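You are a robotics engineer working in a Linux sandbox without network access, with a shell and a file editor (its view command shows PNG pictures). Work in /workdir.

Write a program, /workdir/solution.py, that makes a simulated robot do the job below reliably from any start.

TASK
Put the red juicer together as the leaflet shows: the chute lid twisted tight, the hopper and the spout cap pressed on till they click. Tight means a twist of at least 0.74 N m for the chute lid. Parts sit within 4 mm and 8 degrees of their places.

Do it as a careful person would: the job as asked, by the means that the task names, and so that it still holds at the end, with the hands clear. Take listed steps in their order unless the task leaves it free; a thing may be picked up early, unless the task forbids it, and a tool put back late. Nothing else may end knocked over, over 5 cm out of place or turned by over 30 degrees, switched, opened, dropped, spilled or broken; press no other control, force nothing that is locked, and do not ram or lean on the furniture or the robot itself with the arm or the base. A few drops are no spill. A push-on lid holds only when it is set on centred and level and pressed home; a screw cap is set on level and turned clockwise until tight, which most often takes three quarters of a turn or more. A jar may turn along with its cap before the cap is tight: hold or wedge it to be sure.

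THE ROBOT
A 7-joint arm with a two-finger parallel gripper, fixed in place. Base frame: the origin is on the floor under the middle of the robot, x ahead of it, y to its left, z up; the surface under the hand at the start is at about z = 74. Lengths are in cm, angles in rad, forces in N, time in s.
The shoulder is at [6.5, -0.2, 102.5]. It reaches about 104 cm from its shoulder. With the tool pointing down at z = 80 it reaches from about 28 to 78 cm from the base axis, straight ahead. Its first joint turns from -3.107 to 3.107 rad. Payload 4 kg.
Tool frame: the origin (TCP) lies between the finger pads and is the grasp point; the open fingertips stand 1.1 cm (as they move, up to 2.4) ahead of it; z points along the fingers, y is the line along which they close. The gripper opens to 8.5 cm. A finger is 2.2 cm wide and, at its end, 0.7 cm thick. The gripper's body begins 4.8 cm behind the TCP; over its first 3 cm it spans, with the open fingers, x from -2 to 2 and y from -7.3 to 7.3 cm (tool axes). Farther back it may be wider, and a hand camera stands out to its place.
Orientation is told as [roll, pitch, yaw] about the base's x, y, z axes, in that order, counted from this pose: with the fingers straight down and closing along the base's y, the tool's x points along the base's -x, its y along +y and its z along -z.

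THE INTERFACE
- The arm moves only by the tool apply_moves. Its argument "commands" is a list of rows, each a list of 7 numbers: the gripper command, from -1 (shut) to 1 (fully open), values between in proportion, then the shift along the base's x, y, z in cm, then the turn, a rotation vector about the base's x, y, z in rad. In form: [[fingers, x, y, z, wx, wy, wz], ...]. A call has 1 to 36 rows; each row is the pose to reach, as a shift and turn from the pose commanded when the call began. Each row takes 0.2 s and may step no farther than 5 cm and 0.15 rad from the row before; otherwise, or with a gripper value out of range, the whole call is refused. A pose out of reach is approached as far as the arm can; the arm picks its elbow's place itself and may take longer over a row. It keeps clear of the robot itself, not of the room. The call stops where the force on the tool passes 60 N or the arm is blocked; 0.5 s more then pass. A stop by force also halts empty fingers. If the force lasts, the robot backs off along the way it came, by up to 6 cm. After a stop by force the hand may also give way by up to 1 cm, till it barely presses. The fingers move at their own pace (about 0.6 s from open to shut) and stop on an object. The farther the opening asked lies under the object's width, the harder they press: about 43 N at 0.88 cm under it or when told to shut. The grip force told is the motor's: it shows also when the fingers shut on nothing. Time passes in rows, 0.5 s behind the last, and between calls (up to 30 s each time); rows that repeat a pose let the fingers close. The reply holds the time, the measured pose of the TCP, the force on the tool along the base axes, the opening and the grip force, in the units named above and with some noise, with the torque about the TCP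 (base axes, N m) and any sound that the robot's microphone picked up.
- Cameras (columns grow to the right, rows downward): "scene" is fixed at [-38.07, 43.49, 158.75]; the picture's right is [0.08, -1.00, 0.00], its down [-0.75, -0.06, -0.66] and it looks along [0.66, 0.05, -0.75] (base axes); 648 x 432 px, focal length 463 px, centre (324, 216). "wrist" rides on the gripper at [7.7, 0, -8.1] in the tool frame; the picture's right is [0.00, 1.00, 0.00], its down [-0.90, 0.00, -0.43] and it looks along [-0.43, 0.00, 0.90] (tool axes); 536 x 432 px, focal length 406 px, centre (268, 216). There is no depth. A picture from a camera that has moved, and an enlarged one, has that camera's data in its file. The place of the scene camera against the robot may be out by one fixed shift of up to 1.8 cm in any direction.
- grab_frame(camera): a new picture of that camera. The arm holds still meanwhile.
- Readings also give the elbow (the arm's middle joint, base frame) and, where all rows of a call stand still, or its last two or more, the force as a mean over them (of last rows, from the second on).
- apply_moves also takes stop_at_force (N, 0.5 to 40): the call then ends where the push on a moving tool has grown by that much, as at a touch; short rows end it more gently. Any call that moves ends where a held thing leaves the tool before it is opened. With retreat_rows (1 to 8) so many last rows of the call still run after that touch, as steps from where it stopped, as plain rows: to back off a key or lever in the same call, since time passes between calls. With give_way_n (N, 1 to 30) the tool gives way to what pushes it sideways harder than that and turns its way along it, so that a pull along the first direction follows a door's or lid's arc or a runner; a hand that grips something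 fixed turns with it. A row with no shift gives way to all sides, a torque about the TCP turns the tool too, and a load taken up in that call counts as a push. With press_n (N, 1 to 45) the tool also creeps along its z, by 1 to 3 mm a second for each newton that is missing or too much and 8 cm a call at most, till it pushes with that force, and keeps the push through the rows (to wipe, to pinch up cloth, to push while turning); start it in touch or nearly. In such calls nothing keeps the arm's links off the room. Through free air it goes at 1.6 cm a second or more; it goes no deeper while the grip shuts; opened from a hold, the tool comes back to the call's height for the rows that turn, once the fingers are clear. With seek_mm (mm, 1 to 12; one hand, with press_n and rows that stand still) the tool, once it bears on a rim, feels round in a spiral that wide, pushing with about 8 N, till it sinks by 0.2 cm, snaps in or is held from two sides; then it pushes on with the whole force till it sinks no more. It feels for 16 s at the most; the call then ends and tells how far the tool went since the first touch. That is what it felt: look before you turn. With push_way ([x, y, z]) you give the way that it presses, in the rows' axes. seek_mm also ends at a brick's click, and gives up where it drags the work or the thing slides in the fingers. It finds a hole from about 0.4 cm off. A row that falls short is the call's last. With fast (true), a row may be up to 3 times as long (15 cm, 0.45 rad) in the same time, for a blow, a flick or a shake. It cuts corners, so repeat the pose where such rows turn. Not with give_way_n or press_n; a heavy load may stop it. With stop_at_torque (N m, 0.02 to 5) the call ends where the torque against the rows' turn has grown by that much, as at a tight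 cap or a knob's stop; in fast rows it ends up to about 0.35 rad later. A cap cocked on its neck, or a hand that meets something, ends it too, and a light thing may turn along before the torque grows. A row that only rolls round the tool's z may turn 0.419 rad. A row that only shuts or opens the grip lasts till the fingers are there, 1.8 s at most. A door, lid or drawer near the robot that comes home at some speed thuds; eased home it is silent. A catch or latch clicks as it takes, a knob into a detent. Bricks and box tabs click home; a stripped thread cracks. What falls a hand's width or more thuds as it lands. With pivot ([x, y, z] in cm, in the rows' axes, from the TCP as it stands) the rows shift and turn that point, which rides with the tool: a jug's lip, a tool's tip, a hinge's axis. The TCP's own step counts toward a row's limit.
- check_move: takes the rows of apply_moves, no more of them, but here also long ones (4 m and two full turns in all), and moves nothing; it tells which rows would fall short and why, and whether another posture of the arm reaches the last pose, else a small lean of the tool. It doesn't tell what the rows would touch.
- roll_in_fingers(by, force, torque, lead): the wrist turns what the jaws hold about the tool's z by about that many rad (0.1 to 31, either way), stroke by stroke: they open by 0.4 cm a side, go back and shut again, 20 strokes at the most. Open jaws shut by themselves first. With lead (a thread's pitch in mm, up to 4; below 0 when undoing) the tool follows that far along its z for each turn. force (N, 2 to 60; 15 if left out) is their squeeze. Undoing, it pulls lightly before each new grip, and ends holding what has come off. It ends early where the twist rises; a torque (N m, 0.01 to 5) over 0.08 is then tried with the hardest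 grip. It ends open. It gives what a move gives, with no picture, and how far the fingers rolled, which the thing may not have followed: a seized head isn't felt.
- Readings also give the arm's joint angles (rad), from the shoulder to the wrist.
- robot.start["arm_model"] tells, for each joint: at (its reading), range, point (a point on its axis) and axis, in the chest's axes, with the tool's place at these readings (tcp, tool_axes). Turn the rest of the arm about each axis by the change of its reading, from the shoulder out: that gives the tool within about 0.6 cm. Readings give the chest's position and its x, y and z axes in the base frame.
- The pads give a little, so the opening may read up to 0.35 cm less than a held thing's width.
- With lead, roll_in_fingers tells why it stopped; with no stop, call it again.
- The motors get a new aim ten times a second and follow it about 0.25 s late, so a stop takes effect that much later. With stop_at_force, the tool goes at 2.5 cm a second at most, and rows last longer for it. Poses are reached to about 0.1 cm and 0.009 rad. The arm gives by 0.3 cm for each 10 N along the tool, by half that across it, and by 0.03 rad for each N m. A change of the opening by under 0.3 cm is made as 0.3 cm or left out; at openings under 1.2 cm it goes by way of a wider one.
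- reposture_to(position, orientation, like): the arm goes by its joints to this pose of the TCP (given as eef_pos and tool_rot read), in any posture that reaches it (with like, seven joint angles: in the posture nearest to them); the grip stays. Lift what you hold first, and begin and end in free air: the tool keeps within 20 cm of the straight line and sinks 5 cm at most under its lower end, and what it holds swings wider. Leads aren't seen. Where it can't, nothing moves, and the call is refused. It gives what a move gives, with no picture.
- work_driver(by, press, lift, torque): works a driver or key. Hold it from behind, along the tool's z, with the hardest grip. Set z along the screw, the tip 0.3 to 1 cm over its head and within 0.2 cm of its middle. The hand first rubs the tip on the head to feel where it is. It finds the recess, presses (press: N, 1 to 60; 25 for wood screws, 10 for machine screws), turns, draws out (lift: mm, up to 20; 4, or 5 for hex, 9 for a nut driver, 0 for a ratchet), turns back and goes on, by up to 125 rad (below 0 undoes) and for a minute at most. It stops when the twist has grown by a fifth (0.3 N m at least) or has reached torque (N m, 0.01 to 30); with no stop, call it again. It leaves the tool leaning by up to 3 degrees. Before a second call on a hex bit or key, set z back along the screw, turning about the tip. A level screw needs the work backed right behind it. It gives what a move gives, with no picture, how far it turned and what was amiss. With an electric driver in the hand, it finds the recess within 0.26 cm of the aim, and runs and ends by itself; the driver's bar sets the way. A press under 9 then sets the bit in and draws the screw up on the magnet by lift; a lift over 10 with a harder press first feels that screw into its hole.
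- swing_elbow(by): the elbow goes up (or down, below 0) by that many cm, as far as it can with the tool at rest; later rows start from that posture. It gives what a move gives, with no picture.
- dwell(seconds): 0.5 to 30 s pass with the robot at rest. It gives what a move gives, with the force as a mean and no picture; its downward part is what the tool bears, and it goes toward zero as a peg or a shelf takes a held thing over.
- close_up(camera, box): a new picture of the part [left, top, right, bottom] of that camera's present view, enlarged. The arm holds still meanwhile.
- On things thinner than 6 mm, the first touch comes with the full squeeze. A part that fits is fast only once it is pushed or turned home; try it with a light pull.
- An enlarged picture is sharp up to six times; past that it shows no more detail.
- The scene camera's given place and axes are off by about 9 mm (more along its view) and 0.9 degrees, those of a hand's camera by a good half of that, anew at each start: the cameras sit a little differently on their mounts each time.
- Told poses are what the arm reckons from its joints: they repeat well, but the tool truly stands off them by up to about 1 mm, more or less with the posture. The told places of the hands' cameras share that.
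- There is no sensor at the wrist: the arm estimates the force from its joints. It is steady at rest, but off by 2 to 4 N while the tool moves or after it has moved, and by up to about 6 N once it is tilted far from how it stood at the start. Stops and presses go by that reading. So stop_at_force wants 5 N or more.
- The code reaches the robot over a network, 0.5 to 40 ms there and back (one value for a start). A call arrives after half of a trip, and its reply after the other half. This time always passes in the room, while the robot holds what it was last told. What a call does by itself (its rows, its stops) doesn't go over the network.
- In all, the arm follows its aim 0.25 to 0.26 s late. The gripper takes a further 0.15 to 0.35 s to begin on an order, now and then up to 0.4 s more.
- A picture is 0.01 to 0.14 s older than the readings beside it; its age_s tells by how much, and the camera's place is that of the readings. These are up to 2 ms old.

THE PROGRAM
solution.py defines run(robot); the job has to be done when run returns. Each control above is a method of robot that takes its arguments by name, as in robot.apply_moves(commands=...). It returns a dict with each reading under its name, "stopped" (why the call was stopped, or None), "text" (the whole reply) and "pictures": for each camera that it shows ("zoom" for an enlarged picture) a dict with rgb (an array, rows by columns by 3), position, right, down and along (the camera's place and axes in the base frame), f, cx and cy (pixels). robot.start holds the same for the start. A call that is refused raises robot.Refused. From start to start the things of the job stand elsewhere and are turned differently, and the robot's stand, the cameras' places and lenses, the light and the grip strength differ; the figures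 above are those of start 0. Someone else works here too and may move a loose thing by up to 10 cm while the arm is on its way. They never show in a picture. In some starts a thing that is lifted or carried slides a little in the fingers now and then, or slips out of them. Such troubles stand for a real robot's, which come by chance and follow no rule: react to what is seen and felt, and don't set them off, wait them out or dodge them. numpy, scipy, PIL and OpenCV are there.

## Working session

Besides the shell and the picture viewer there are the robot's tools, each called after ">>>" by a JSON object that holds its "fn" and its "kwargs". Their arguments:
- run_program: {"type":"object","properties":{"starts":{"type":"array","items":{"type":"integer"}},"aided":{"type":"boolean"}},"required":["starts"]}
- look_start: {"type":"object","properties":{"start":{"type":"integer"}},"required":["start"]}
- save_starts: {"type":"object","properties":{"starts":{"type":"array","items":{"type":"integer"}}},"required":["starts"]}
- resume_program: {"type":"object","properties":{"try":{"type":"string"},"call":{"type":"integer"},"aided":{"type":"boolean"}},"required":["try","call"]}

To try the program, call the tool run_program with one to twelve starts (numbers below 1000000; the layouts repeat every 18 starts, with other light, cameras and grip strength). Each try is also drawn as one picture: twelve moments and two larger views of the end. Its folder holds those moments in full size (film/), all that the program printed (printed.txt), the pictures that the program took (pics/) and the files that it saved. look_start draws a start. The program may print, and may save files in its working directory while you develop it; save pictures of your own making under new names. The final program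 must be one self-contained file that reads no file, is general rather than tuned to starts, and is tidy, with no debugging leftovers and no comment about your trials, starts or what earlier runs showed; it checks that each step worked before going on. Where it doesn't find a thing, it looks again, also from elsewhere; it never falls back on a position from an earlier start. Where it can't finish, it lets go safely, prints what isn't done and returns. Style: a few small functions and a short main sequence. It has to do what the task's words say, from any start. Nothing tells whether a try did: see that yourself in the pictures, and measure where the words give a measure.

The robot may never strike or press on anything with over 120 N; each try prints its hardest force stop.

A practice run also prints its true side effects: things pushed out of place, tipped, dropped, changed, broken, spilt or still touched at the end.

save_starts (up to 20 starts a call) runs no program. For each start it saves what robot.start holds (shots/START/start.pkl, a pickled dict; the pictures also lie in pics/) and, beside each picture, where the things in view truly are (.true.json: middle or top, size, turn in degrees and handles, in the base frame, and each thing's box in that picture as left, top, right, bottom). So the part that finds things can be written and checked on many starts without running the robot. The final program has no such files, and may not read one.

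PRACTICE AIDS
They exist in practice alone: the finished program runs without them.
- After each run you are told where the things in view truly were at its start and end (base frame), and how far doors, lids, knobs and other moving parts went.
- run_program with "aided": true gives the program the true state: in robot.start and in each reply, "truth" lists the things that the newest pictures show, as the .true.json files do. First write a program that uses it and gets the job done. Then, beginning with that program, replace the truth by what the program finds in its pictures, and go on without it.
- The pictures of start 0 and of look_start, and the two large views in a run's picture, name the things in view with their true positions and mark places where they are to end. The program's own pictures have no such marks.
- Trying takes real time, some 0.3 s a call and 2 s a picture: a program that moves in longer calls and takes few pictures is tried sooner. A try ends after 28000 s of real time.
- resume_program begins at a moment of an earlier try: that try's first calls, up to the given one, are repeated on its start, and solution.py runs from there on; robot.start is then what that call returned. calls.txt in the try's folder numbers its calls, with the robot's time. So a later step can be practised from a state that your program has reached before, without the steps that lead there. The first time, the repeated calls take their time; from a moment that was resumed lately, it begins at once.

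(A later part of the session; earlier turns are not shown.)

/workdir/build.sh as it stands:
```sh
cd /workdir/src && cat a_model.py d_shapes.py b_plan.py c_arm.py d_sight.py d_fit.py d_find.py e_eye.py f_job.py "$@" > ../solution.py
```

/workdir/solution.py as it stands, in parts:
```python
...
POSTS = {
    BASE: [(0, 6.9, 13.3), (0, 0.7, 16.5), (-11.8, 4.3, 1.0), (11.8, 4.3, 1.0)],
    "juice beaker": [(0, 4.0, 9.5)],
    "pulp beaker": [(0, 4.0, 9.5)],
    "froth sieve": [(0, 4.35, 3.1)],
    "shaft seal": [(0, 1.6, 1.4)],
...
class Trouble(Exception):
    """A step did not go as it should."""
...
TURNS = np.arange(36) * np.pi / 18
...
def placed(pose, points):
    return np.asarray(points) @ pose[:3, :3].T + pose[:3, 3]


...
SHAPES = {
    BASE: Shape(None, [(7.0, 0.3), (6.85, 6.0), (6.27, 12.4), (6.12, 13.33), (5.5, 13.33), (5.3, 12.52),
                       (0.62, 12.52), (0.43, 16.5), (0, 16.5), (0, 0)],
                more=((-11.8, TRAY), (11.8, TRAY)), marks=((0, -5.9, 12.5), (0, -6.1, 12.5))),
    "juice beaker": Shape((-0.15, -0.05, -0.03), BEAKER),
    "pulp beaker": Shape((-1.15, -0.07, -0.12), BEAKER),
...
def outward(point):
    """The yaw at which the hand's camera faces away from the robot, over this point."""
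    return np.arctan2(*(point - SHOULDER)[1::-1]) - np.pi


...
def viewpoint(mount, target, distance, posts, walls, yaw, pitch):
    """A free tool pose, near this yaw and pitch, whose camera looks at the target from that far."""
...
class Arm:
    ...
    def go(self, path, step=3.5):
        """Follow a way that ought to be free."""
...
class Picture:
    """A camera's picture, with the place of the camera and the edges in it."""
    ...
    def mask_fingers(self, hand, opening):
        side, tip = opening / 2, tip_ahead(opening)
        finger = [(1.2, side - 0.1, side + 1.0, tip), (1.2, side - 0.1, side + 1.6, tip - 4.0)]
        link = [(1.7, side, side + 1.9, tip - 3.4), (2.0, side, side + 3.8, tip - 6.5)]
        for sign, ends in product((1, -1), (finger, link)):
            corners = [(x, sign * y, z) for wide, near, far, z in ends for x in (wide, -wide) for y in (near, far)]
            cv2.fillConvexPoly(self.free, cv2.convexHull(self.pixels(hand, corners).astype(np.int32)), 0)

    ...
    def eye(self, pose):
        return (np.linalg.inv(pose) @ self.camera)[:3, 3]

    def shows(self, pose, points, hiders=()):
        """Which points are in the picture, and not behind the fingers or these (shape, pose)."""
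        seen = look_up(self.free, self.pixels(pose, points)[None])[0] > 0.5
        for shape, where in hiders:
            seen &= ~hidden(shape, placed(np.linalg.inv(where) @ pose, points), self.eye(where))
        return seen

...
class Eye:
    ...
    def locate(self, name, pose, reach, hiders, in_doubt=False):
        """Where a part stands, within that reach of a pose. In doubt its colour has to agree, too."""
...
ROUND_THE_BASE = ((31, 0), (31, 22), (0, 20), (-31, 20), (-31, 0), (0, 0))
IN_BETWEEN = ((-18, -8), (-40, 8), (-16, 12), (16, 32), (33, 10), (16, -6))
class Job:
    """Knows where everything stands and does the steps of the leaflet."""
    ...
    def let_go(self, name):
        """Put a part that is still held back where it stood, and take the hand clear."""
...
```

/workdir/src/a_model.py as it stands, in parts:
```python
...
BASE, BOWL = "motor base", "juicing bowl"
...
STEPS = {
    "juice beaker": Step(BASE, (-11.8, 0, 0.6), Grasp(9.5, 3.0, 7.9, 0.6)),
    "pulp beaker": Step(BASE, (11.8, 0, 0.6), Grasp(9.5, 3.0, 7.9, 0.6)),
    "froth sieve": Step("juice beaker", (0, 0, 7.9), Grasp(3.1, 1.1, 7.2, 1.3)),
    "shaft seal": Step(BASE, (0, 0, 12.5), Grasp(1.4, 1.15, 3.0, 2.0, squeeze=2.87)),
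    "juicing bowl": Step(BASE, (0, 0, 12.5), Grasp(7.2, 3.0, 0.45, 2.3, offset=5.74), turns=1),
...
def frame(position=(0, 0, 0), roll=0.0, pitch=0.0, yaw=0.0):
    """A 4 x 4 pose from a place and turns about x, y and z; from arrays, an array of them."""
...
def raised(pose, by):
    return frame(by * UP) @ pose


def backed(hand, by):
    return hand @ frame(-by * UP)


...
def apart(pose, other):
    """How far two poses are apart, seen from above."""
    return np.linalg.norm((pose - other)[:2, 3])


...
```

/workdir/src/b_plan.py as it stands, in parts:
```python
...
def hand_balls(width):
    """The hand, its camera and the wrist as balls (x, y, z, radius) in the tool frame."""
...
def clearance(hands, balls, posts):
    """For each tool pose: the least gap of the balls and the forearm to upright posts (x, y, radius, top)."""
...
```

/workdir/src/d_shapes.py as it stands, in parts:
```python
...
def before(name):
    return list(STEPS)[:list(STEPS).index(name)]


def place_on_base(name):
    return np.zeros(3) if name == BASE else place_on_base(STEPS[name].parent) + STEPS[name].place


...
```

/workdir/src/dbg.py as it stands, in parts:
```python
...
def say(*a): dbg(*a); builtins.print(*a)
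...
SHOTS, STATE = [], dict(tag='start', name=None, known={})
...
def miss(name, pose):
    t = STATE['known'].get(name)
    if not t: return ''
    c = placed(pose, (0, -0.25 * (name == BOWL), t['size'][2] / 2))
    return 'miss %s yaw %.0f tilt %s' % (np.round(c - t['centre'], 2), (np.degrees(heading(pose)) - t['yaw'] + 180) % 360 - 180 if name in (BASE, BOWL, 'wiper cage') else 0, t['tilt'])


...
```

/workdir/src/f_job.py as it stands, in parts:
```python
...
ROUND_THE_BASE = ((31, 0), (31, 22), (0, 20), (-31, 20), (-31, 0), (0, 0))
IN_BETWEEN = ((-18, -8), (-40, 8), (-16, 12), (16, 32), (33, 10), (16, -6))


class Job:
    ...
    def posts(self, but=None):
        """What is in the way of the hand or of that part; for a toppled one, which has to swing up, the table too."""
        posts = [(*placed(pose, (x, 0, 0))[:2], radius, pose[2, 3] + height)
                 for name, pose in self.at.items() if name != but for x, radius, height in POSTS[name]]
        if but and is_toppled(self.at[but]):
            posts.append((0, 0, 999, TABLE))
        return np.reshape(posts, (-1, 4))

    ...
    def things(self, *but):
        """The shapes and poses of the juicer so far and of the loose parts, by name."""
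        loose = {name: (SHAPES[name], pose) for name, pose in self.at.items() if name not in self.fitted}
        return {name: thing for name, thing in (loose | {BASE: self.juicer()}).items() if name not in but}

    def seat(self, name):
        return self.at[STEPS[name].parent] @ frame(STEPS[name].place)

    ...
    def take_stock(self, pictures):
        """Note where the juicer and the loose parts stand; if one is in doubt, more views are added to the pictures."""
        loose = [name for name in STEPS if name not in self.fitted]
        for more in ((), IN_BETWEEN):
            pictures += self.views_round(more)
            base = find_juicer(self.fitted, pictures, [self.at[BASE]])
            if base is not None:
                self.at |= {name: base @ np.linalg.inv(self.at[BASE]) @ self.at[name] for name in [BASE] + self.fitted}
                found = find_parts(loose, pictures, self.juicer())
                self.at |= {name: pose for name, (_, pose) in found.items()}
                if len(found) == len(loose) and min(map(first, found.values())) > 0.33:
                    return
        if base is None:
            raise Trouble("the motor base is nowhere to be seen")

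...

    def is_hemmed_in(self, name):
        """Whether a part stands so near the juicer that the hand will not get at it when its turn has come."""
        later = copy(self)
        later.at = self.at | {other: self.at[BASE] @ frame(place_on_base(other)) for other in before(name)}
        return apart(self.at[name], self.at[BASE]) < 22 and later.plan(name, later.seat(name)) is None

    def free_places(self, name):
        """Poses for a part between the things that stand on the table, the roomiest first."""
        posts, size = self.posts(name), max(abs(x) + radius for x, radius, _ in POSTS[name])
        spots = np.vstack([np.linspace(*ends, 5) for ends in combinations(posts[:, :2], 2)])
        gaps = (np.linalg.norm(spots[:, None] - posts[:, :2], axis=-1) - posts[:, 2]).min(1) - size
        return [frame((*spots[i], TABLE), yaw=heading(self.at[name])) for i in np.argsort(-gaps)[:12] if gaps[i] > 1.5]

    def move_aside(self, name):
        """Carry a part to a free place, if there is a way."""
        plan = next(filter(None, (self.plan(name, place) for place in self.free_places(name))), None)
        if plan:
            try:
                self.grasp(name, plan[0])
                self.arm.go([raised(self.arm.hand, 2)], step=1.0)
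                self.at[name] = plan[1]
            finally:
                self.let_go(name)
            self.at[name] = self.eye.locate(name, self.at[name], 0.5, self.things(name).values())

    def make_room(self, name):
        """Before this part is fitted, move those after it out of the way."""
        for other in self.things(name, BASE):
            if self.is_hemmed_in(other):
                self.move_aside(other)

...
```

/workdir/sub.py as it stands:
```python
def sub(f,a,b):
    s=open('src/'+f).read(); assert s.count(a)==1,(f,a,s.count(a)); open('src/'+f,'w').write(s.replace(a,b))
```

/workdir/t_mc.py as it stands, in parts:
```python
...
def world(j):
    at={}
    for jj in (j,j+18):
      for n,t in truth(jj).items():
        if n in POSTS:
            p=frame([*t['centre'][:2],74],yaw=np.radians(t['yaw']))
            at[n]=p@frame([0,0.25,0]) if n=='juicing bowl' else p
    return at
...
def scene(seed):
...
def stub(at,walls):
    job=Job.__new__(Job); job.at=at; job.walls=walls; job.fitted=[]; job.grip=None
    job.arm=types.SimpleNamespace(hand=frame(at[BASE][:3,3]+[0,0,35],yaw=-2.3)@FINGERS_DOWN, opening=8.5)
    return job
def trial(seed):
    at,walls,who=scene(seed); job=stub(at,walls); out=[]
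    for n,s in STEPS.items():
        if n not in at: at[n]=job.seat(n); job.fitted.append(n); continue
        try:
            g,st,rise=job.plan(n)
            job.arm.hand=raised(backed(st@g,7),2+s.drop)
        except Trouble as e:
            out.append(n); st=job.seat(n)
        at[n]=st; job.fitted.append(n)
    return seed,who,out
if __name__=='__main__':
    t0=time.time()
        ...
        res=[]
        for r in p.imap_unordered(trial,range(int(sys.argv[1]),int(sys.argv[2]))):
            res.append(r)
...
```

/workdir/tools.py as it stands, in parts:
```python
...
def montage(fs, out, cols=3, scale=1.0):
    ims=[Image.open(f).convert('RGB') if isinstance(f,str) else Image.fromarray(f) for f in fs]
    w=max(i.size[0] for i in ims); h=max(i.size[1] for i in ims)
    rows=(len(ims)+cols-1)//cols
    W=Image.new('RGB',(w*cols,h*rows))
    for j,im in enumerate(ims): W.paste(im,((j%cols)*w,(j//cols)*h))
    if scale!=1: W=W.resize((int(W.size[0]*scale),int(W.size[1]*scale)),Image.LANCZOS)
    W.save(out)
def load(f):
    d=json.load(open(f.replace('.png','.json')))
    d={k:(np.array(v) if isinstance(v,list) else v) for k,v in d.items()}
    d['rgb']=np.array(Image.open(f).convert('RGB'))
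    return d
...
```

View /workdir/v.png

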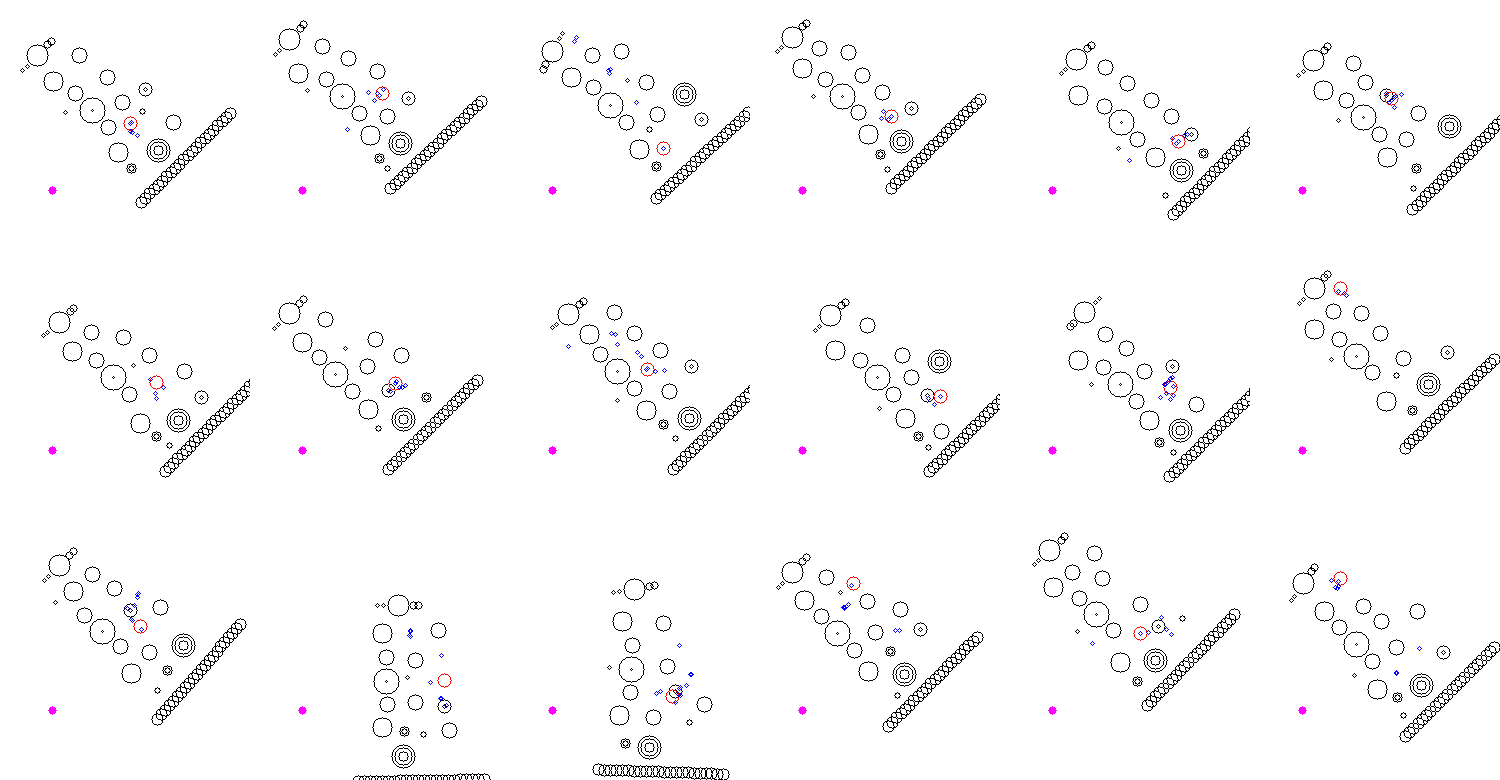

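```bash
cd /workdir && cat > /tmp/e3.py <<'EOF'
from sub import sub
sub('f_job.py', '''    def is_hemmed_in(self, name):
        """Whether a part stands so near the juicer that the hand will not get at it when its turn has come."""
        later = copy(self)
        later.at = self.at | {other: self.at[BASE] @ frame(place_on_base(other)) for other in before(name)}
        return apart(self.at[name], self.at[BASE]) < 22 and later.plan(name, later.seat(name)) is None
''', '''    def is_hemmed_in(self, name, pose):
        """Whether a part at that pose is so near the juicer that the hand will not get at it when its turn comes."""
        later, base = copy(self), self.at[BASE]
        later.at = self.at | {other: base @ frame(place_on_base(other)) for other in before(name)} | {name: pose}
        return apart(pose, base) < 22 and later.plan(name, later.seat(name)) is None
''')
sub('f_job.py', '''        plan = next(filter(None, (self.plan(name, place) for place in self.free_places(name))), None)
''', '''        plans = (self.plan(name, place) for place in self.free_places(name) if not self.is_hemmed_in(name, place))
        plan = next(filter(None, plans), None)
''')
sub('f_job.py', '''        for other in self.things(name, BASE):
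            if self.is_hemmed_in(other):''', '''        for other, (_, pose) in self.things(name, BASE).items():
            if self.is_hemmed_in(other, pose):''')
EOF
PYTHONPATH=. python /tmp/e3.py && sh build.sh && python - <<'EOF'
import re
s=open('t_mc.py').read()
a=s.index('def trial'); b=s.index("if __name__")
s=s[:a]+'''def play(at,walls):
    job=stub(at,walls); out=[]
    def grasp(n,g): out.append('aside '+n); job.grip=g
    job.grasp=grasp; job.arm.go=lambda *a,**k:None; job.let_go=lambda n:None
    job.eye=types.SimpleNamespace(locate=lambda n,p,*a:p)
    for n,s in STEPS.items():
        if n not in at: at[n]=frame([0,-60,74])
    for n,s in STEPS.items():
        job.make_room(n)
        plan=job.plan(n,job.seat(n))
        if plan:
            g,st,rise=plan; take=at[n]@g
            gap=clearance(np.array([take,backed(take,4),backed(take,9),raised(take,14)]),hand_balls(s.grasp.width+s.grasp.play),job.posts(n)).min()
            if gap<0.3: out.append('tight %s %.2f'%(n,gap))
            job.arm.hand=raised(backed(st@g,7),2+s.drop)
        else:
            out.append('FAIL '+n); st=job.seat(n)
        at[n]=st; job.fitted.append(n)
    return out
def trial(seed):
    if seed<0:
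        _,walls,_=scene(12); at=world(12); who=BASE
        at[BASE]=frame([35.2,46.2,74],yaw=np.radians(-9)); at['screw auger']=frame([45.0,49.6,74]) if seed==-1 else frame([45.5,51.7,74])
    else: at,walls,who=scene(seed)
    return seed,str(who),play(at,walls)
'''+s[b:].replace("range(int(sys.argv[1]),int(sys.argv[2]))","eval(sys.argv[1])")
open('t_mc.py','w').write(s)
EOF
export OMP_NUM_THREADS=1 OPENBLAS_NUM_THREADS=1; timeout 570 python t_mc.py "[-1,-2,10,23,60,61,65,139,161,164,186,187,190,202,211,231]"
```

```text
(-1, 'motor base', ['aside screw auger'])
(10, 'shaft seal', ['tight shaft seal -0.03'])
(23, 'spout cap', ['tight spout cap 0.09'])
(-2, 'motor base', ['aside screw auger'])
(60, 'motor base', ['aside spout cap'])
(65, 'motor base', ['aside spout cap'])
(61, 'motor base', ['tight spout cap 0.11'])
(139, 'motor base', ['tight spout cap 0.16'])
(164, 'motor base', ['aside spout cap'])
(161, 'motor base', ['tight spout cap 0.28'])
(186, 'motor base', ['tight spout cap -0.00'])
(190, 'motor base', ['tight spout cap 0.26'])
(187, 'motor base', ['tight spout cap 0.29'])
(202, 'motor base', ['aside spout cap'])
(231, 'motor base', ['tight spout cap 0.11'])
(211, 'motor base', ['aside spout cap'])
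16 16 110s
```

```bash
cd /workdir && sh build.sh dbg.py && cat > src/tight.py <<'EOF'


_bearings = Job.get_bearings
def _b(self):
    _bearings(self)
    name = 'spout cap'; base = self.at[BASE]
    rng = np.random.default_rng(int(abs(base[0, 3]) * 1000))
    posts = self.posts(name); own = np.array([(*placed(base, (x, 0, 0))[:2], r) for x, r, h in POSTS[BASE]])
    for _ in range(3000):
        local = (rng.uniform(-16, 16), rng.uniform(-8, 10), 0); p = placed(base, local)
        g = (np.hypot(*(own[:, :2] - p[:2]).T) - own[:, 2]).min() - 1.25
        if not 0.35 < g < 1.2 or (np.hypot(*(posts[:, :2] - p[:2]).T) - posts[:, 2]).min() < 1.55: continue
        later = copy(self); later.at = self.at | {o: base @ frame(place_on_base(o)) for o in before(name)} | {name: frame(p)}
        plan = later.plan(name, later.seat(name)); gap = -9
        if plan:
            take = frame(p) @ plan[0]
            gap = clearance(np.array([take, backed(take, 4), backed(take, 9), raised(take, 14)]), hand_balls(4.25), later.posts(name)).min()
        if gap > 0.1: continue
        plan = self.plan(name, frame(p))
        if plan: break
    say('   TIGHT at', np.round(local, 1), 'gap %.2f' % g, 'later %.2f' % gap)
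    self.grasp(name, plan[0]); self.arm.go([raised(self.arm.hand, 2)], step=1.0); self.at[name] = plan[1]; self.let_go(name)
    self.at[name] = self.eye.locate(name, self.at[name], 0.5, self.things(name).values())
Job.get_bearings = _b
_f2 = Job.fit
def _f(self, name):
    if name == 'wiper cage': raise Trouble('enough')
    _f2(self, name)
Job.fit = _f
EOF
cat >> src/dbg.py <<'EOF'
_aside = Job.move_aside
def _a(self, name):
    was = self.at[name][:2, 3].round(1); STATE['name'], old = name, STATE['name']
    _aside(self, name); STATE['name'] = old
    say('   ASIDE', name, was, '->', self.at[name][:2, 3].round(1), miss(name, self.at[name]))
Job.move_aside = _a
EOF
sh build.sh dbg.py; python -c "import ast;ast.parse(open('solution.py').read())"; rm -f log.txt
```

```text
(no output)
```

>>> {"fn": "run_program", "kwargs": {"starts": [102,111], "aided": true}}

```text
start 102: the program ran to its end; ended at 531 s after 321 calls; force stops 0; side effects: none; picture: runs/034_start102/film.png
truly, at the start (base frame, cm): motor base middle [31.1, 39.4, 82.2], turned -41.0 degrees; juice beaker middle [37.3, 60.9, 78.8], turned 140.0 degrees; pulp beaker middle [54.8, 28.8, 78.8], turned 136.0 degrees; froth sieve middle [60.2, 51.5, 75.5], turned 64.0 degrees; shaft seal middle [58.9, 9.7, 74.7], turned -58.0 degrees; juicing bowl middle [9.8, 72.0, 77.6], turned 45.0 degrees; wiper cage middle [16.5, 59.2, 76.5], turned 40.0 degrees; cone strainer middle [26.3, 67.8, 76.8], turned 51.0 degrees; screw auger middle [45.0, 49.6, 78.4], turned -68.0 degrees; food pusher middle [63.8, 19.6, 79.6], turned 83.0 degrees; spout cap middle [7.8, 54.0, 75.0], turned 144.0 degrees; chute lid middle [71.9, 32.2, 79.6], turned 149.0 degrees; feed hopper middle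 [45.5, 18.5, 76.2], turned 47.0 degrees
truly, at the end (base frame, cm): motor base middle [31.1, 39.4, 82.2], turned -42.0 degrees; juice beaker middle [22.2, 47.2, 79.4], turned 123.0 degrees; pulp beaker middle [39.9, 31.6, 79.4], turned 128.0 degrees; froth sieve middle [22.3, 47.2, 84.1], turned 23.0 degrees; juicing bowl middle [31.0, 39.3, 90.1], turned -41.0 degrees; food pusher middle [31.2, 39.4, 102.7], turned 80.0 degrees; spout cap middle [23.3, 46.2, 90.6], turned 83.0 degrees; chute lid middle [31.2, 39.4, 98.1], turned 56.0 degrees; feed hopper middle [31.2, 39.4, 104.7], turned 47.0 degrees
truly, parts that move: green tray right inner wall turns from 90 (shut) to 0 (open) degrees: -0 at the start, -0 to -0 on the way, -0 at the end; green tray right wall top turns from 90 (shut) to 0 (open) degrees: -0 at the start, -0 to -0 on the way, -0 at the end; green tray right front ear turns from 90 (shut) to 0 (open) degrees: -0 at the start, -0 to -0 on the way, -0 at the end; green tray right outer wall turns from 90 (shut) to 0 (open) degrees: 0 at the start, 0 to 0 on the way, 0 at the end
The juicer is put together.

start 111: the program ran to its end; ended at 538 s after 344 calls; force stops 0; side effects: none; picture: runs/034_start111/film.png
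truly, at the start (base frame, cm): motor base middle [26.0, 46.9, 82.2], turned -45.0 degrees; juice beaker middle [29.1, 68.6, 78.8], turned -54.0 degrees; pulp beaker middle [46.1, 48.8, 78.8], turned 178.0 degrees; froth sieve middle [36.3, 57.4, 75.5], turned 78.0 degrees; shaft seal middle [48.9, 10.3, 74.7], turned -76.0 degrees; juicing bowl middle [1.3, 76.2, 77.6], turned 45.0 degrees; wiper cage middle [6.2, 61.0, 76.5], turned -45.0 degrees; cone strainer middle [14.8, 70.6, 76.8], turned -32.0 degrees; screw auger middle [60.7, 40.8, 78.4], turned 139.0 degrees; food pusher middle [45.4, 17.8, 79.6], turned -6.0 degrees; spout cap middle [11.9, 46.7, 75.0], turned -30.0 degrees; chute lid middle [55.7, 24.4, 79.6], turned 47.0 degrees; feed hopper middle [39.2, 27.6, 76.2], turned 49.0 degrees
truly, at the end (base frame, cm): motor base middle [25.9, 46.9, 82.2], turned -45.0 degrees; juice beaker middle [17.5, 55.2, 79.4], turned -121.0 degrees; pulp beaker middle [34.2, 38.5, 79.4], turned 176.0 degrees; froth sieve middle [17.6, 55.1, 84.1], turned 106.0 degrees; juicing bowl middle [25.9, 46.8, 90.1], turned -45.0 degrees; food pusher middle [26.1, 47.0, 102.7], turned -11.0 degrees; spout cap middle [18.7, 54.3, 90.6], turned -1.0 degrees; chute lid middle [26.0, 46.9, 98.1], turned -49.0 degrees; feed hopper middle [26.0, 46.9, 104.7], turned 48.0 degrees
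truly, parts that move: green tray right inner wall turns from 90 (shut) to 0 (open) degrees: -0 at the start, -0 to -0 on the way, -0 at the end; green tray right wall top turns from 90 (shut) to 0 (open) degrees: -0 at the start, -0 to -0 on the way, -0 at the end; green tray right outer wall turns from 90 (shut) to 0 (open) degrees: 0 at the start, 0 to 0 on the way, 0 at the end; green tray right back ear turns from 90 (shut) to 0 (open) degrees: 0 at the start, 0 to 0 on the way, 0 at the end
   lowered chute lid [ 0.07 -0.13 -0.01]
The juicer is put together.
```

```bash
cd /workdir && grep grab_frame runs/031_start102/calls.txt | sed -n 12,22p
```

```text
38 51.1 s grab_frame
41 54.4 s grab_frame
46 91.5 s grab_frame
50 99.1 s grab_frame
53 102.0 s grab_frame
55 105.2 s grab_frame
57 107.8 s grab_frame
59 110.1 s grab_frame
61 112.7 s grab_frame
64 146.1 s grab_frame
66 148.9 s grab_frame
```

>>> {"fn": "resume_program", "kwargs": {"try": "031_start111", "call": 49, "aided": true}}

```text
start 111: the program ran to its end; ended at 785 s after 337 calls; force stops 0; side effects: none; picture: runs/035_start111/film.png
truly, at the start (base frame, cm): motor base middle [26.0, 46.9, 82.2], turned -45.0 degrees; juice beaker middle [29.1, 68.6, 78.8], turned -54.0 degrees; pulp beaker middle [46.1, 48.8, 78.8], turned 178.0 degrees; froth sieve middle [36.3, 57.4, 75.5], turned 78.0 degrees; shaft seal middle [48.9, 10.3, 74.7], turned -76.0 degrees; juicing bowl middle [1.3, 76.2, 77.6], turned 45.0 degrees; wiper cage middle [6.2, 61.0, 76.5], turned -45.0 degrees; cone strainer middle [14.8, 70.6, 76.8], turned -32.0 degrees; screw auger middle [60.7, 40.8, 78.4], turned 139.0 degrees; food pusher middle [45.4, 17.8, 79.6], turned -6.0 degrees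; spout cap middle [11.9, 46.7, 75.0], turned -30.0 degrees; chute lid middle [55.7, 24.4, 79.6], turned 47.0 degrees; feed hopper middle [39.2, 27.6, 76.2], turned 49.0 degrees
truly, at the end (base frame, cm): motor base middle [24.6, 53.0, 82.2], turned -46.0 degrees; juice beaker middle [16.4, 61.6, 79.4], turned -136.0 degrees; pulp beaker middle [32.9, 44.5, 79.4], turned 170.0 degrees; froth sieve middle [16.4, 61.6, 84.1], turned 73.0 degrees; shaft seal middle [48.9, 10.3, 74.7], turned -76.0 degrees; juicing bowl middle [1.3, 76.2, 77.6], turned 45.0 degrees; wiper cage middle [6.2, 61.0, 76.5], turned -45.0 degrees; cone strainer middle [14.8, 70.6, 76.8], turned -32.0 degrees; screw auger middle [60.7, 40.8, 78.4], turned 139.0 degrees; food pusher middle [45.4, 17.8, 79.6], turned -6.0 degrees; spout cap middle [11.9, 46.7, 75.0], turned -30.0 degrees; chute lid middle [55.7, 24.4, 79.6], turned 47.0 degrees; feed hopper middle [39.2, 27.6, 76.2], turned 49.0 degrees
truly, parts that move: green tray right inner wall turns from 90 (shut) to 0 (open) degrees: -0 at the start, -0 to -0 on the way, -0 at the end; green tray right wall top turns from 90 (shut) to 0 (open) degrees: -0 at the start, -0 to -0 on the way, -0 at the end; green tray right back ear turns from 90 (shut) to 0 (open) degrees: 0 at the start, 0 to 0 on the way, 0 at the end
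Trying again: the shaft seal is nowhere to be seen.
Trying again: the shaft seal is nowhere to be seen.
Trying again: the shaft seal is nowhere to be seen.
Trying again: the shaft seal is nowhere to be seen.
Trying again: the shaft seal is nowhere to be seen.
Stopped: the shaft seal could not be fitted. Not done: shaft seal, juicing bowl, spout cap, wiper cage, cone strainer, screw auger, chute lid, feed hopper, food pusher.
```

```bash
cd /workdir && grep -E "part shaft|juicer|=====|calibrated" runs/035_start111/log.txt | head -30; python - <<'EOF'
from tools import montage
import glob
fs=sorted(glob.glob('runs/035_start111/pics/*_wrist.png'))
print(fs[:20])
montage(fs[7:19],'v.png',4,0.7)
EOF
```

```text
   juicer miss [-0.17 -0.11  0.05] yaw -1 tilt 0
   calibrated 0.45 [ 0.3  -0.29 -0.8 ]
   juicer miss [0.03 0.05 0.05] yaw -0 tilt 0
   part shaft seal MISSING
   juicer miss [0.03 0.05 0.05] yaw -0 tilt 0
   part shaft seal MISSING
===== juice beaker t 163.2 cpu 178
===== pulp beaker t 226.9 cpu 186
===== froth sieve t 255.4 cpu 191
===== shaft seal t 280.2 cpu 197
   juicer miss [0.02 0.08 0.05] yaw -0 tilt 0
   part shaft seal MISSING
   juicer miss [0.03 0.09 0.05] yaw -0 tilt 0
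   part shaft seal MISSING
   juicer miss [0.02 0.07 0.05] yaw -0 tilt 0
   part shaft seal MISSING
   juicer miss [0.03 0.08 0.05] yaw -0 tilt 0
   part shaft seal MISSING
   juicer miss [0.03 0.11 0.05] yaw -0 tilt 0
   part shaft seal MISSING
   juicer miss [0.03 0.09 0.05] yaw -0 tilt 0
   part shaft seal MISSING
   juicer miss [0.04 0.08 0.05] yaw -0 tilt 0
   part shaft seal MISSING
   juicer miss [0.05 0.09 0.05] yaw -0 tilt 0
   part shaft seal MISSING
   juicer miss [0.03 0.09 0.05] yaw -0 tilt 0
   part shaft seal MISSING
   juicer miss [0.04 0.09 0.05] yaw -0 tilt 0
   part shaft seal MISSING
['runs/035_start111/pics/059_wrist.png', 'runs/035_start111/pics/067_wrist.png', 'runs/035_start111/pics/070_wrist.png', 'runs/035_start111/pics/076_wrist.png', 'runs/035_start111/pics/079_wrist.png', 'runs/035_start111/pics/081_wrist.png', 'runs/035_start111/pics/087_wrist.png', 'runs/035_start111/pics/092_wrist.png', 'runs/035_start111/pics/094_wrist.png', 'runs/035_start111/pics/097_wrist.png', 'runs/035_start111/pics/099_wrist.png', 'runs/035_start111/pics/105_wrist.png', 'runs/035_start111/pics/110_wrist.png', 'runs/035_start111/pics/115_wrist.png', 'runs/035_start111/pics/117_wrist.png', 'runs/035_start111/pics/119_wrist.png', 'runs/035_start111/pics/122_wrist.png', 'runs/035_start111/pics/125_wrist.png', 'runs/035_start111/pics/130_wrist.png', 'runs/035_start111/pics/135_wrist.png']
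```

View /workdir/v.png

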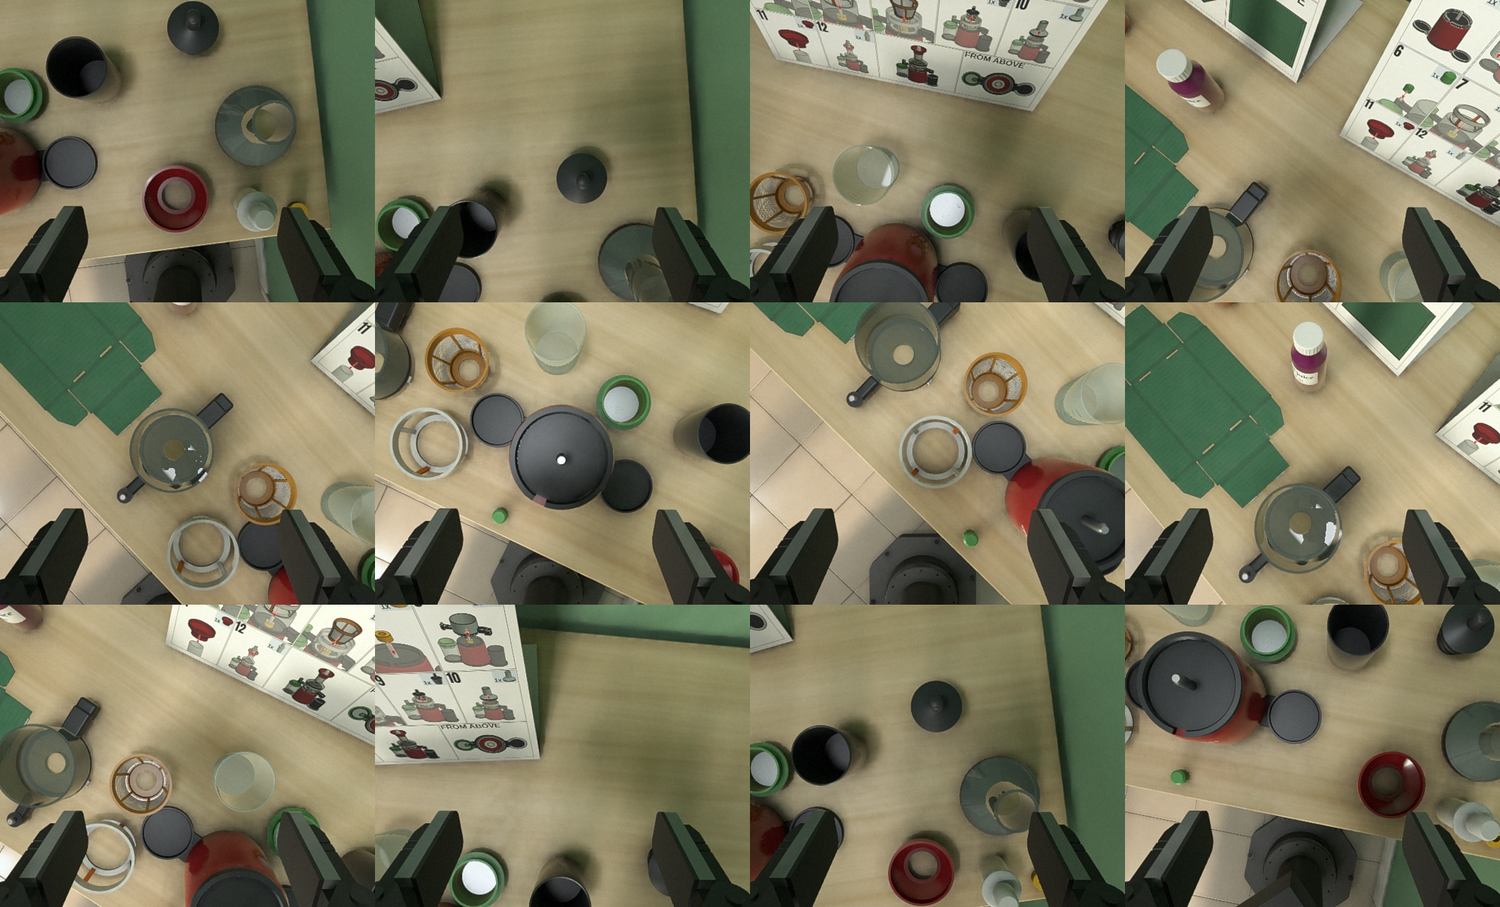

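```bash
cd /workdir && sh build.sh && cat > t_cov.py <<'EOF'
from t_mc import *
import pickle
CAND=[*ROUND_THE_BASE,*IN_BETWEEN]+[(x,y) for x in (-46,-38,-20,0,20,38,46) for y in (-20,-12,10,22,34)]
mount=np.eye(4); mount[:3,3]=[7.7,0,-8.1]; mount[:3,:3]=Rotation.from_matrix(np.column_stack([[0,1,0],[-0.9,0,-0.43],[-0.43,0,0.9]])).as_matrix()
pic=Picture(dict(position=[0,0,0],right=[1,0,0],down=[0,1,0],along=[0,0,1],f=406,cx=268,cy=216,rgb=np.random.randint(0,255,(432,536,3))),np.eye(4))
pic.camera=mount; pic.mask_fingers(np.eye(4),8.5)
def one(seed):
    at,walls,who=scene(seed); job=stub(at,walls); base=at[BASE]
    names=[n for n in STEPS if n in at]; V=np.zeros((len(CAND),12))
    for k,(x,y) in enumerate(CAND):
        t=placed(base,(x,y,0))
        try: h=viewpoint(mount,t,46,job.posts(),walls,outward(t),0.445)
        except Trouble: V[k]=-1; continue
        pic.camera=h@mount
        for i,n in enumerate(STEPS):
            if n not in at: V[k,i]=1; continue
            r,z=max(SHAPES[n].section,key=lambda q:q[0]+0.05*q[1]); a=TURNS[::3]
            pts=np.r_[np.c_[r*np.cos(a),r*np.sin(a),0*a+z],[[0,0,POSTS[n][0][2]]]]
            seen=pic.shows(at[n],pts)
            if seen.any(): seen=pic.shows(at[n],pts,[(SHAPES[m],p) for m,p in at.items() if m!=n and apart(p,at[n])<22])
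            V[k,i]=seen.mean()
    return V
if __name__=='__main__':
    with Pool(2) as p: R=np.array(p.map(one,range(360)))
    pickle.dump((CAND,R),open('cov.pkl','wb'))
EOF
export OMP_NUM_THREADS=1 OPENBLAS_NUM_THREADS=1; time timeout 570 python t_cov.py; cat > t_cov2.py <<'EOF'
import pickle, numpy as np
from solution import STEPS
C,R=pickle.load(open('cov.pkl','rb'))
def bad(idx,k=1): return ((R[:,idx]>0.9).sum(1)<k)
for nm,idx in (('round',list(range(6))),('both',list(range(12)))):
    print(nm,bad(idx).any(1).mean().round(3),dict(zip(STEPS,bad(idx).sum(0).tolist())))
idx=list(range(12))
for _ in range(7):
    k=min((k for k in range(12,len(C)) if k not in idx),key=lambda k:bad(idx+[k]).sum()*5+bad(idx+[k],2).sum())
    idx.append(k); print(C[k],bad(idx).any(1).mean().round(3),bad(idx,2).any(1).mean().round(3),'unreachable',(R[:,k,0]<0).mean().round(2))
EOF
python t_cov2.py
```

```text
round 0.214 {'juice beaker': 8, 'pulp beaker': 7, 'froth sieve': 0, 'shaft seal': 18, 'juicing bowl': 20, 'spout cap': 13, 'wiper cage': 13, 'cone strainer': 0, 'screw auger': 3, 'chute lid': 1, 'feed hopper': 11, 'food pusher': 10}
both 0.039 {'juice beaker': 0, 'pulp beaker': 0, 'froth sieve': 0, 'shaft seal': 5, 'juicing bowl': 2, 'spout cap': 0, 'wiper cage': 0, 'cone strainer': 0, 'screw auger': 0, 'chute lid': 0, 'feed hopper': 1, 'food pusher': 7}
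(38, -12) 0.006 0.528 unreachable 0.0
(0, 10) 0.006 0.2 unreachable 0.0
(-20, -12) 0.0 0.147 unreachable 0.0
(20, -12) 0.0 0.1 unreachable 0.0
(-46, -12) 0.0 0.061 unreachable 0.0
(-20, 22) 0.0 0.031 unreachable 0.0
(38, 22) 0.0 0.014 unreachable 0.0
real	4m6.240s
user	7m50.530s
sys	0m0.250s
```

```bash
cd /workdir && cat > /tmp/e4.py <<'EOF'
from sub import sub
sub('f_job.py', '''(33, 10), (16, -6))
''', '''(33, 10), (16, -6))
ALONG_THE_FRONT = ((38, -12), (20, -12), (0, 10), (-20, -12), (-46, -12))
''')
sub('f_job.py', 'for more in ((), IN_BETWEEN):', 'for more in ((), IN_BETWEEN, ALONG_THE_FRONT):')
EOF
PYTHONPATH=. python /tmp/e4.py && sh build.sh dbg.py
```

```text
(no output)
```

>>> {"fn": "resume_program", "kwargs": {"try": "031_start111", "call": 49, "aided": true}}

```text
start 111: the program ran to its end; ended at 679 s after 365 calls; force stops 0; side effects: none; picture: runs/036_start111/film.png
truly, at the start (base frame, cm): motor base middle [26.0, 46.9, 82.2], turned -45.0 degrees; juice beaker middle [29.1, 68.6, 78.8], turned -54.0 degrees; pulp beaker middle [46.1, 48.8, 78.8], turned 178.0 degrees; froth sieve middle [36.3, 57.4, 75.5], turned 78.0 degrees; shaft seal middle [48.9, 10.3, 74.7], turned -76.0 degrees; juicing bowl middle [1.3, 76.2, 77.6], turned 45.0 degrees; wiper cage middle [6.2, 61.0, 76.5], turned -45.0 degrees; cone strainer middle [14.8, 70.6, 76.8], turned -32.0 degrees; screw auger middle [60.7, 40.8, 78.4], turned 139.0 degrees; food pusher middle [45.4, 17.8, 79.6], turned -6.0 degrees; spout cap middle [11.9, 46.7, 75.0], turned -30.0 degrees; chute lid middle [55.7, 24.4, 79.6], turned 47.0 degrees; feed hopper middle [39.2, 27.6, 76.2], turned 49.0 degrees
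truly, at the end (base frame, cm): motor base middle [24.6, 53.0, 82.2], turned -46.0 degrees; juice beaker middle [16.5, 61.5, 79.4], turned -136.0 degrees; pulp beaker middle [32.8, 44.5, 79.4], turned -180.0 degrees; froth sieve middle [16.6, 61.4, 84.1], turned 72.0 degrees; juicing bowl middle [24.5, 52.8, 90.1], turned -46.0 degrees; food pusher middle [24.6, 52.9, 102.7], turned -10.0 degrees; spout cap middle [17.4, 60.4, 90.6], turned -54.0 degrees; chute lid middle [24.7, 53.0, 98.1], turned -47.0 degrees; feed hopper middle [24.7, 53.0, 104.7], turned 50.0 degrees
truly, parts that move: green tray right inner wall turns from 90 (shut) to 0 (open) degrees: -0 at the start, -0 to -0 on the way, -0 at the end; green tray right wall top turns from 90 (shut) to 0 (open) degrees: -0 at the start, -0 to -0 on the way, -0 at the end; green tray right front ear turns from 90 (shut) to 0 (open) degrees: -0 at the start, -0 to -0 on the way, -0 at the end; green tray right back ear turns from 90 (shut) to 0 (open) degrees: 0 at the start, 0 to 0 on the way, 0 at the end; green tray right outer wall turns from 90 (shut) to 0 (open) degrees: 0 at the start, 0 to 0 on the way, 0 at the end
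The juicer is put together.
```

>>> {"fn": "resume_program", "kwargs": {"try": "031_start102", "call": 61, "aided": true}}

```text
start 102: the program ran to its end; ended at 786 s after 287 calls; force stops 0; side effects: none; picture: runs/037_start102/film.png
truly, at the start (base frame, cm): motor base middle [31.1, 39.4, 82.2], turned -41.0 degrees; juice beaker middle [37.3, 60.9, 78.8], turned 140.0 degrees; pulp beaker middle [54.8, 28.8, 78.8], turned 136.0 degrees; froth sieve middle [60.2, 51.5, 75.5], turned 64.0 degrees; shaft seal middle [58.9, 9.7, 74.7], turned -58.0 degrees; juicing bowl middle [9.8, 72.0, 77.6], turned 45.0 degrees; wiper cage middle [16.5, 59.2, 76.5], turned 40.0 degrees; cone strainer middle [26.3, 67.8, 76.8], turned 51.0 degrees; screw auger middle [45.0, 49.6, 78.4], turned -68.0 degrees; food pusher middle [63.8, 19.6, 79.6], turned 83.0 degrees; spout cap middle [7.8, 54.0, 75.0], turned 144.0 degrees; chute lid middle [71.9, 32.2, 79.6], turned 149.0 degrees; feed hopper middle [45.5, 18.5, 76.2], turned 47.0 degrees
truly, at the end (base frame, cm): motor base middle [35.2, 46.2, 82.2], turned -9.0 degrees; juice beaker middle [37.3, 60.9, 78.8], turned 140.0 degrees; pulp beaker middle [54.8, 28.8, 78.8], turned 136.0 degrees; froth sieve middle [60.2, 51.5, 75.5], turned 64.0 degrees; shaft seal middle [58.9, 9.7, 74.7], turned -58.0 degrees; juicing bowl middle [9.8, 72.0, 77.6], turned 45.0 degrees; wiper cage middle [16.5, 59.2, 76.5], turned 40.0 degrees; cone strainer middle [26.3, 67.8, 76.8], turned 51.0 degrees; screw auger middle [45.6, 51.4, 78.4], turned -78.0 degrees; food pusher middle [63.8, 19.6, 79.6], turned 83.0 degrees; spout cap middle [7.8, 54.0, 75.0], turned 144.0 degrees; chute lid middle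 [71.9, 32.2, 79.6], turned 149.0 degrees; feed hopper middle [45.5, 18.5, 76.2], turned 47.0 degrees
truly, parts that move: green tray right inner wall turns from 90 (shut) to 0 (open) degrees: -0 at the start, -0 to -0 on the way, -0 at the end; green tray right wall top turns from 90 (shut) to 0 (open) degrees: -0 at the start, -0 to -0 on the way, -0 at the end; green tray right outer wall turns from 90 (shut) to 0 (open) degrees: 0 at the start, 0 to 0 on the way, 0 at the end; green tray right front ear turns from 90 (shut) to 0 (open) degrees: -0 at the start, -0 to -0 on the way, -0 at the end
Trying again: the arm does not get there.
Trying again: the arm does not get there.
Trying again: the arm does not get there.
Trying again: the arm does not get there.
Trying again: the arm does not get there.
Stopped: the juice beaker could not be fitted. Not done: juice beaker, pulp beaker, froth sieve, shaft seal, juicing bowl, spout cap, wiper cage, cone strainer, screw auger, chute lid, feed hopper, food pusher.
```

```bash
cd /workdir && grep -n "=====" runs/037_start102/log.txt; awk '/===== juice/{f=1} f' runs/037_start102/log.txt | cut -c1-330 | head -24; grep -E "part |juicer" runs/037_start102/log.txt | head -14
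```

```text
120:===== juice beaker t 260.9 cpu 261
===== juice beaker t 260.9 cpu 261
 #72 apply 20 [-2.76, 39.55, 100.93] [-0.001, 0.374, -1.368] F [-0.1, -0.8, 0.7] T [0.17, -0.12, 0.09] w 4.51 0.1 q 2.5 0.0 0.7 2.0 -0.0 0.7 0.0 el [5.39, 1.38, 144.5] ["out of reach, approached as far as the arm can: row 4 (row 4: the arm would meet the robot's body; short by 2.8 cm and 0.017 rad)"]
 #73 swing 10 [-2.79, 39.55, 100.94] [-0.002, 0.375, -1.368] F [-0.3, -0.7, 0.5] T [0.15, -0.12, 0.08] w 4.51 0.0 q 2.5 0.0 0.7 2.0 -0.0 0.7 0.0 el [5.39, 1.3, 144.51] ['out of reach, approached as far as the arm can: row 1']
 #74 apply 3 [-2.79, 39.55, 100.95] [-0.002, 0.375, -1.368] F [-0.3, -0.8, 0.6] T [0.17, -0.12, 0.08] w 3.12 0.0 q 2.5 0.0 0.7 2.0 -0.0 0.7 0.0 el [5.39, 1.3, 144.51] ['mean force: [-0.25, -0.82, 0.49]']
 #75 apply 7 [-2.19, 36.97, 110.12] [-0.002, 0.377, -1.369] F [1.0, -1.5, -0.9] T [0.32, 0.07, 0.03] w 3.12 0.0 q 2.6 -0.2 0.7 1.9 0.2 1.0 -0.2 el [11.89, -2.88, 144.11] 
Trying again: the arm does not get there.
 #76 apply 3 [-2.2, 36.98, 110.12] [-0.002, 0.377, -1.369] F [1.1, -1.3, -0.7] T [0.27, 0.08, 0.03] w 8.52 0.1 q 2.6 -0.2 0.7 1.9 0.2 1.0 -0.2 el [11.81, -2.9, 144.1] ['mean force: [1.07, -1.3, -0.7]']
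 #77 apply 8 [-1.98, 35.9, 116.45] [-0.002, 0.377, -1.369] F [1.0, -2.4, -0.8] T [0.35, 0.07, -0.13] w 8.52 0.0 q 2.6 -0.2 0.7 1.7 0.2 1.3 -0.2 el [13.89, -3.61, 143.71] ["out of reach, approached as far as the arm can: row 6 (row 6: the arm would meet the robot's body; short by 1.3 cm and 0.0 rad)"]
 #78 apply 21 [46.56, 39.13, 109.41] [-0.002, 0.398, -2.222] F [0.2, 0.3, -1.8] T [-0.1, -0.21, -0.01] w 8.52 0.0 q 3.1 -0.7 1.6 1.4 0.9 1.3 -0.4 el [32.41, -1.01, 135.32] ['out of reach, approached as far as the arm can: row 16 (row 16: joint 1 at its end (1 is at the shoulder); short by 0.9 cm and 0.017 rad)']
 #79 swing 10 [46.52, 39.12, 109.42] [0.0, 0.398, -2.222] F [0.2, 0.2, -1.8] T [-0.1, -0.22, -0.01] w 8.52 0.0 q 3.1 -0.7 1.6 1.4 0.9 1.3 -0.4 el [32.3, -1.0, 135.31] ['out of reach, approached as far as the arm can: row 1']
 #80 apply 8 [46.76, 39.27, 109.35] [0.0, 0.398, -2.222] F [0.5, 1.1, -0.9] T [-0.26, -0.17, 0.01] w 8.52 0.1 q 3.1 -0.7 1.7 1.4 0.9 1.3 -0.4 el [32.49, -0.78, 135.19] ['out of reach, approached as far as the arm can: row 1 (row 1: joint 1 at its end (1 is at the shoulder); short by 2.6 cm and 0.017 rad)']
 #81 swing 10 [46.75, 39.27, 109.36] [-0.002, 0.398, -2.222] F [0.4, 1.0, -1.0] T [-0.24, -0.18, 0.01] w 8.52 0.0 q 3.1 -0.7 1.7 1.4 0.9 1.3 -0.4 el [32.49, -0.78, 135.19] ['out of reach, approached as far as the arm can: row 1']
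 #82 apply 8 [46.82, 39.36, 109.44] [-0.007, 0.405, -2.223] F [0.9, 0.3, -0.7] T [-0.18, -0.12, 0.05] w 8.52 0.2 q 3.1 -0.7 1.6 1.4 0.9 1.3 -0.4 el [32.5, -1.01, 135.2] ['out of reach, approached as far as the arm can: row 1 (row 1: joint 1 at its end (1 is at the shoulder); short by 3.3 cm and 0.017 rad)']
 #83 swing 10 [46.82, 39.37, 109.44] [-0.007, 0.405, -2.223] F [0.9, 0.2, -0.6] T [-0.16, -0.13, 0.04] w 8.52 0.1 q 3.1 -0.7 1.6 1.4 0.9 1.3 -0.4 el [32.5, -1.01, 135.2] ['out of reach, approached as far as the arm can: row 1']
 #84 apply 15 [46.62, 39.45, 109.43] [-0.007, 0.405, -2.223] F [1.5, -0.2, -1.1] T [-0.02, -0.06, 0.06] w 8.52 0.0 q 3.1 -0.7 1.6 1.4 0.9 1.3 -0.4 el [32.41, -0.89, 135.19] ['out of reach, approached as far as the arm can: row 1 (row 1: joint 1 at its end (1 is at the shoulder); short by 3.1 cm and 0.035 rad)']
 #85 swing 10 [46.62, 39.45, 109.43] [-0.007, 0.405, -2.223] F [1.7, 0.0, -1.1] T [-0.05, -0.02, 0.07] w 8.52 0.0 q 3.1 -0.7 1.6 1.4 0.9 1.3 -0.4 el [32.41, -0.89, 135.19] ['out of reach, approached as far as the arm can: row 1']
 #86 apply 13 [38.06, 41.38, 109.44] [0.003, 0.41, -2.086] F [0.8, -1.9, -0.8] T [0.22, -0.15, 0.14] w 8.52 0.0 q 3.1 -0.6 1.6 1.6 0.8 1.2 -0.5 el [29.49, -0.7, 137.4] ['out of reach, approached as far as the arm can: row 3 (row 3: joint 1 at its end (1 is at the shoulder); short by 1.2 cm and 0.017 rad)']
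 #87 swing 10 [38.1, 41.36, 109.44] [0.0, 0.41, -2.086] F [0.3, -2.0, -0.6] T [0.23, -0.18, 0.11] w 8.52 0.0 q 3.1 -0.6 1.6 1.6 0.7 1.2 -0.4 el [28.38, -0.61, 138.1] ['out of reach, approached as far as the arm can: row 1']
 #88 apply 2 [37.83, 41.52, 109.52] [-0.004, 0.415, -2.094] F [1.1, -1.4, -0.8] T [0.2, -0.06, 0.11] w 8.52 0.0 q 3.1 -0.6 1.7 1.6 0.7 1.1 -0.4 el [27.49, -0.5, 138.7] ['out of reach, approached as far as the arm can: row 1 (row 1: joint 1 at its end (1 is at the shoulder); short by 2.2 cm and 0.017 rad)']
 #89 swing 10 [37.82, 41.53, 109.52] [-0.004, 0.415, -2.094] F [1.0, -1.4, -0.8] T [0.17, -0.09, 0.1] w 8.52 0.1 q 3.1 -0.6 1.7 1.6 0.7 1.1 -0.4 el [27.49, -0.5, 138.7] ['out of reach, approached as far as the arm can: row 1']
   juicer None
 #90 apply 7 [15.82, 39.13, 109.28] [-0.001, 0.403, -1.815] F [2.0, -0.5, -0.4] T [0.17, 0.23, 0.09] w 8.52 0.1 q 2.8 -0.3 1.1 1.9 0.4 1.0 -0.4 el [17.42, -3.37, 142.89] 
 #91 swing 10 [15.8, 39.17, 109.28] [-0.002, 0.403, -1.812] F [1.2, -0.8, -2.4] T [0.31, 0.07, 0.08] w 8.52 0.1 q 2.1 -0.1 0.7 1.9 0.1 1.0 -0.1 el [8.6, -3.0, 144.41] ['out of reach, approached as far as the arm can: row 1']
 #92 picture 25 take_stock views_round view look
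   juicer miss [-0.45  0.42  0.05] yaw 1 tilt 0
   juicer miss [-0.01 -0.05  0.05] yaw 0 tilt 0
   part juice beaker 0.45 miss [-0.06 -0.03 -0.05] yaw 0 tilt 0
   part pulp beaker 0.59 miss [-0.03 -0.03 -0.05] yaw 0 tilt 0
   part froth sieve 0.57 miss [ 0.03 -0.04  0.05] yaw 0 tilt 0
   part shaft seal MISSING
   part juicing bowl 0.63 miss [ 0.01 -0.04  0.  ] yaw -0 tilt 0
   part spout cap 0.61 miss [-0.08  0.01  0.05] yaw 0 tilt 0
   part wiper cage 0.60 miss [-0.03  0.02  0.  ] yaw -0 tilt 0
   part cone strainer 0.48 miss [-0.04  0.02  0.  ] yaw 0 tilt 0
   part screw auger 0.65 miss [-0.03 -0.03  0.  ] yaw 0 tilt 0
   part chute lid 0.64 miss [ 0.06 -0.09  0.  ] yaw 0 tilt 0
   part feed hopper MISSING
   part food pusher MISSING
```

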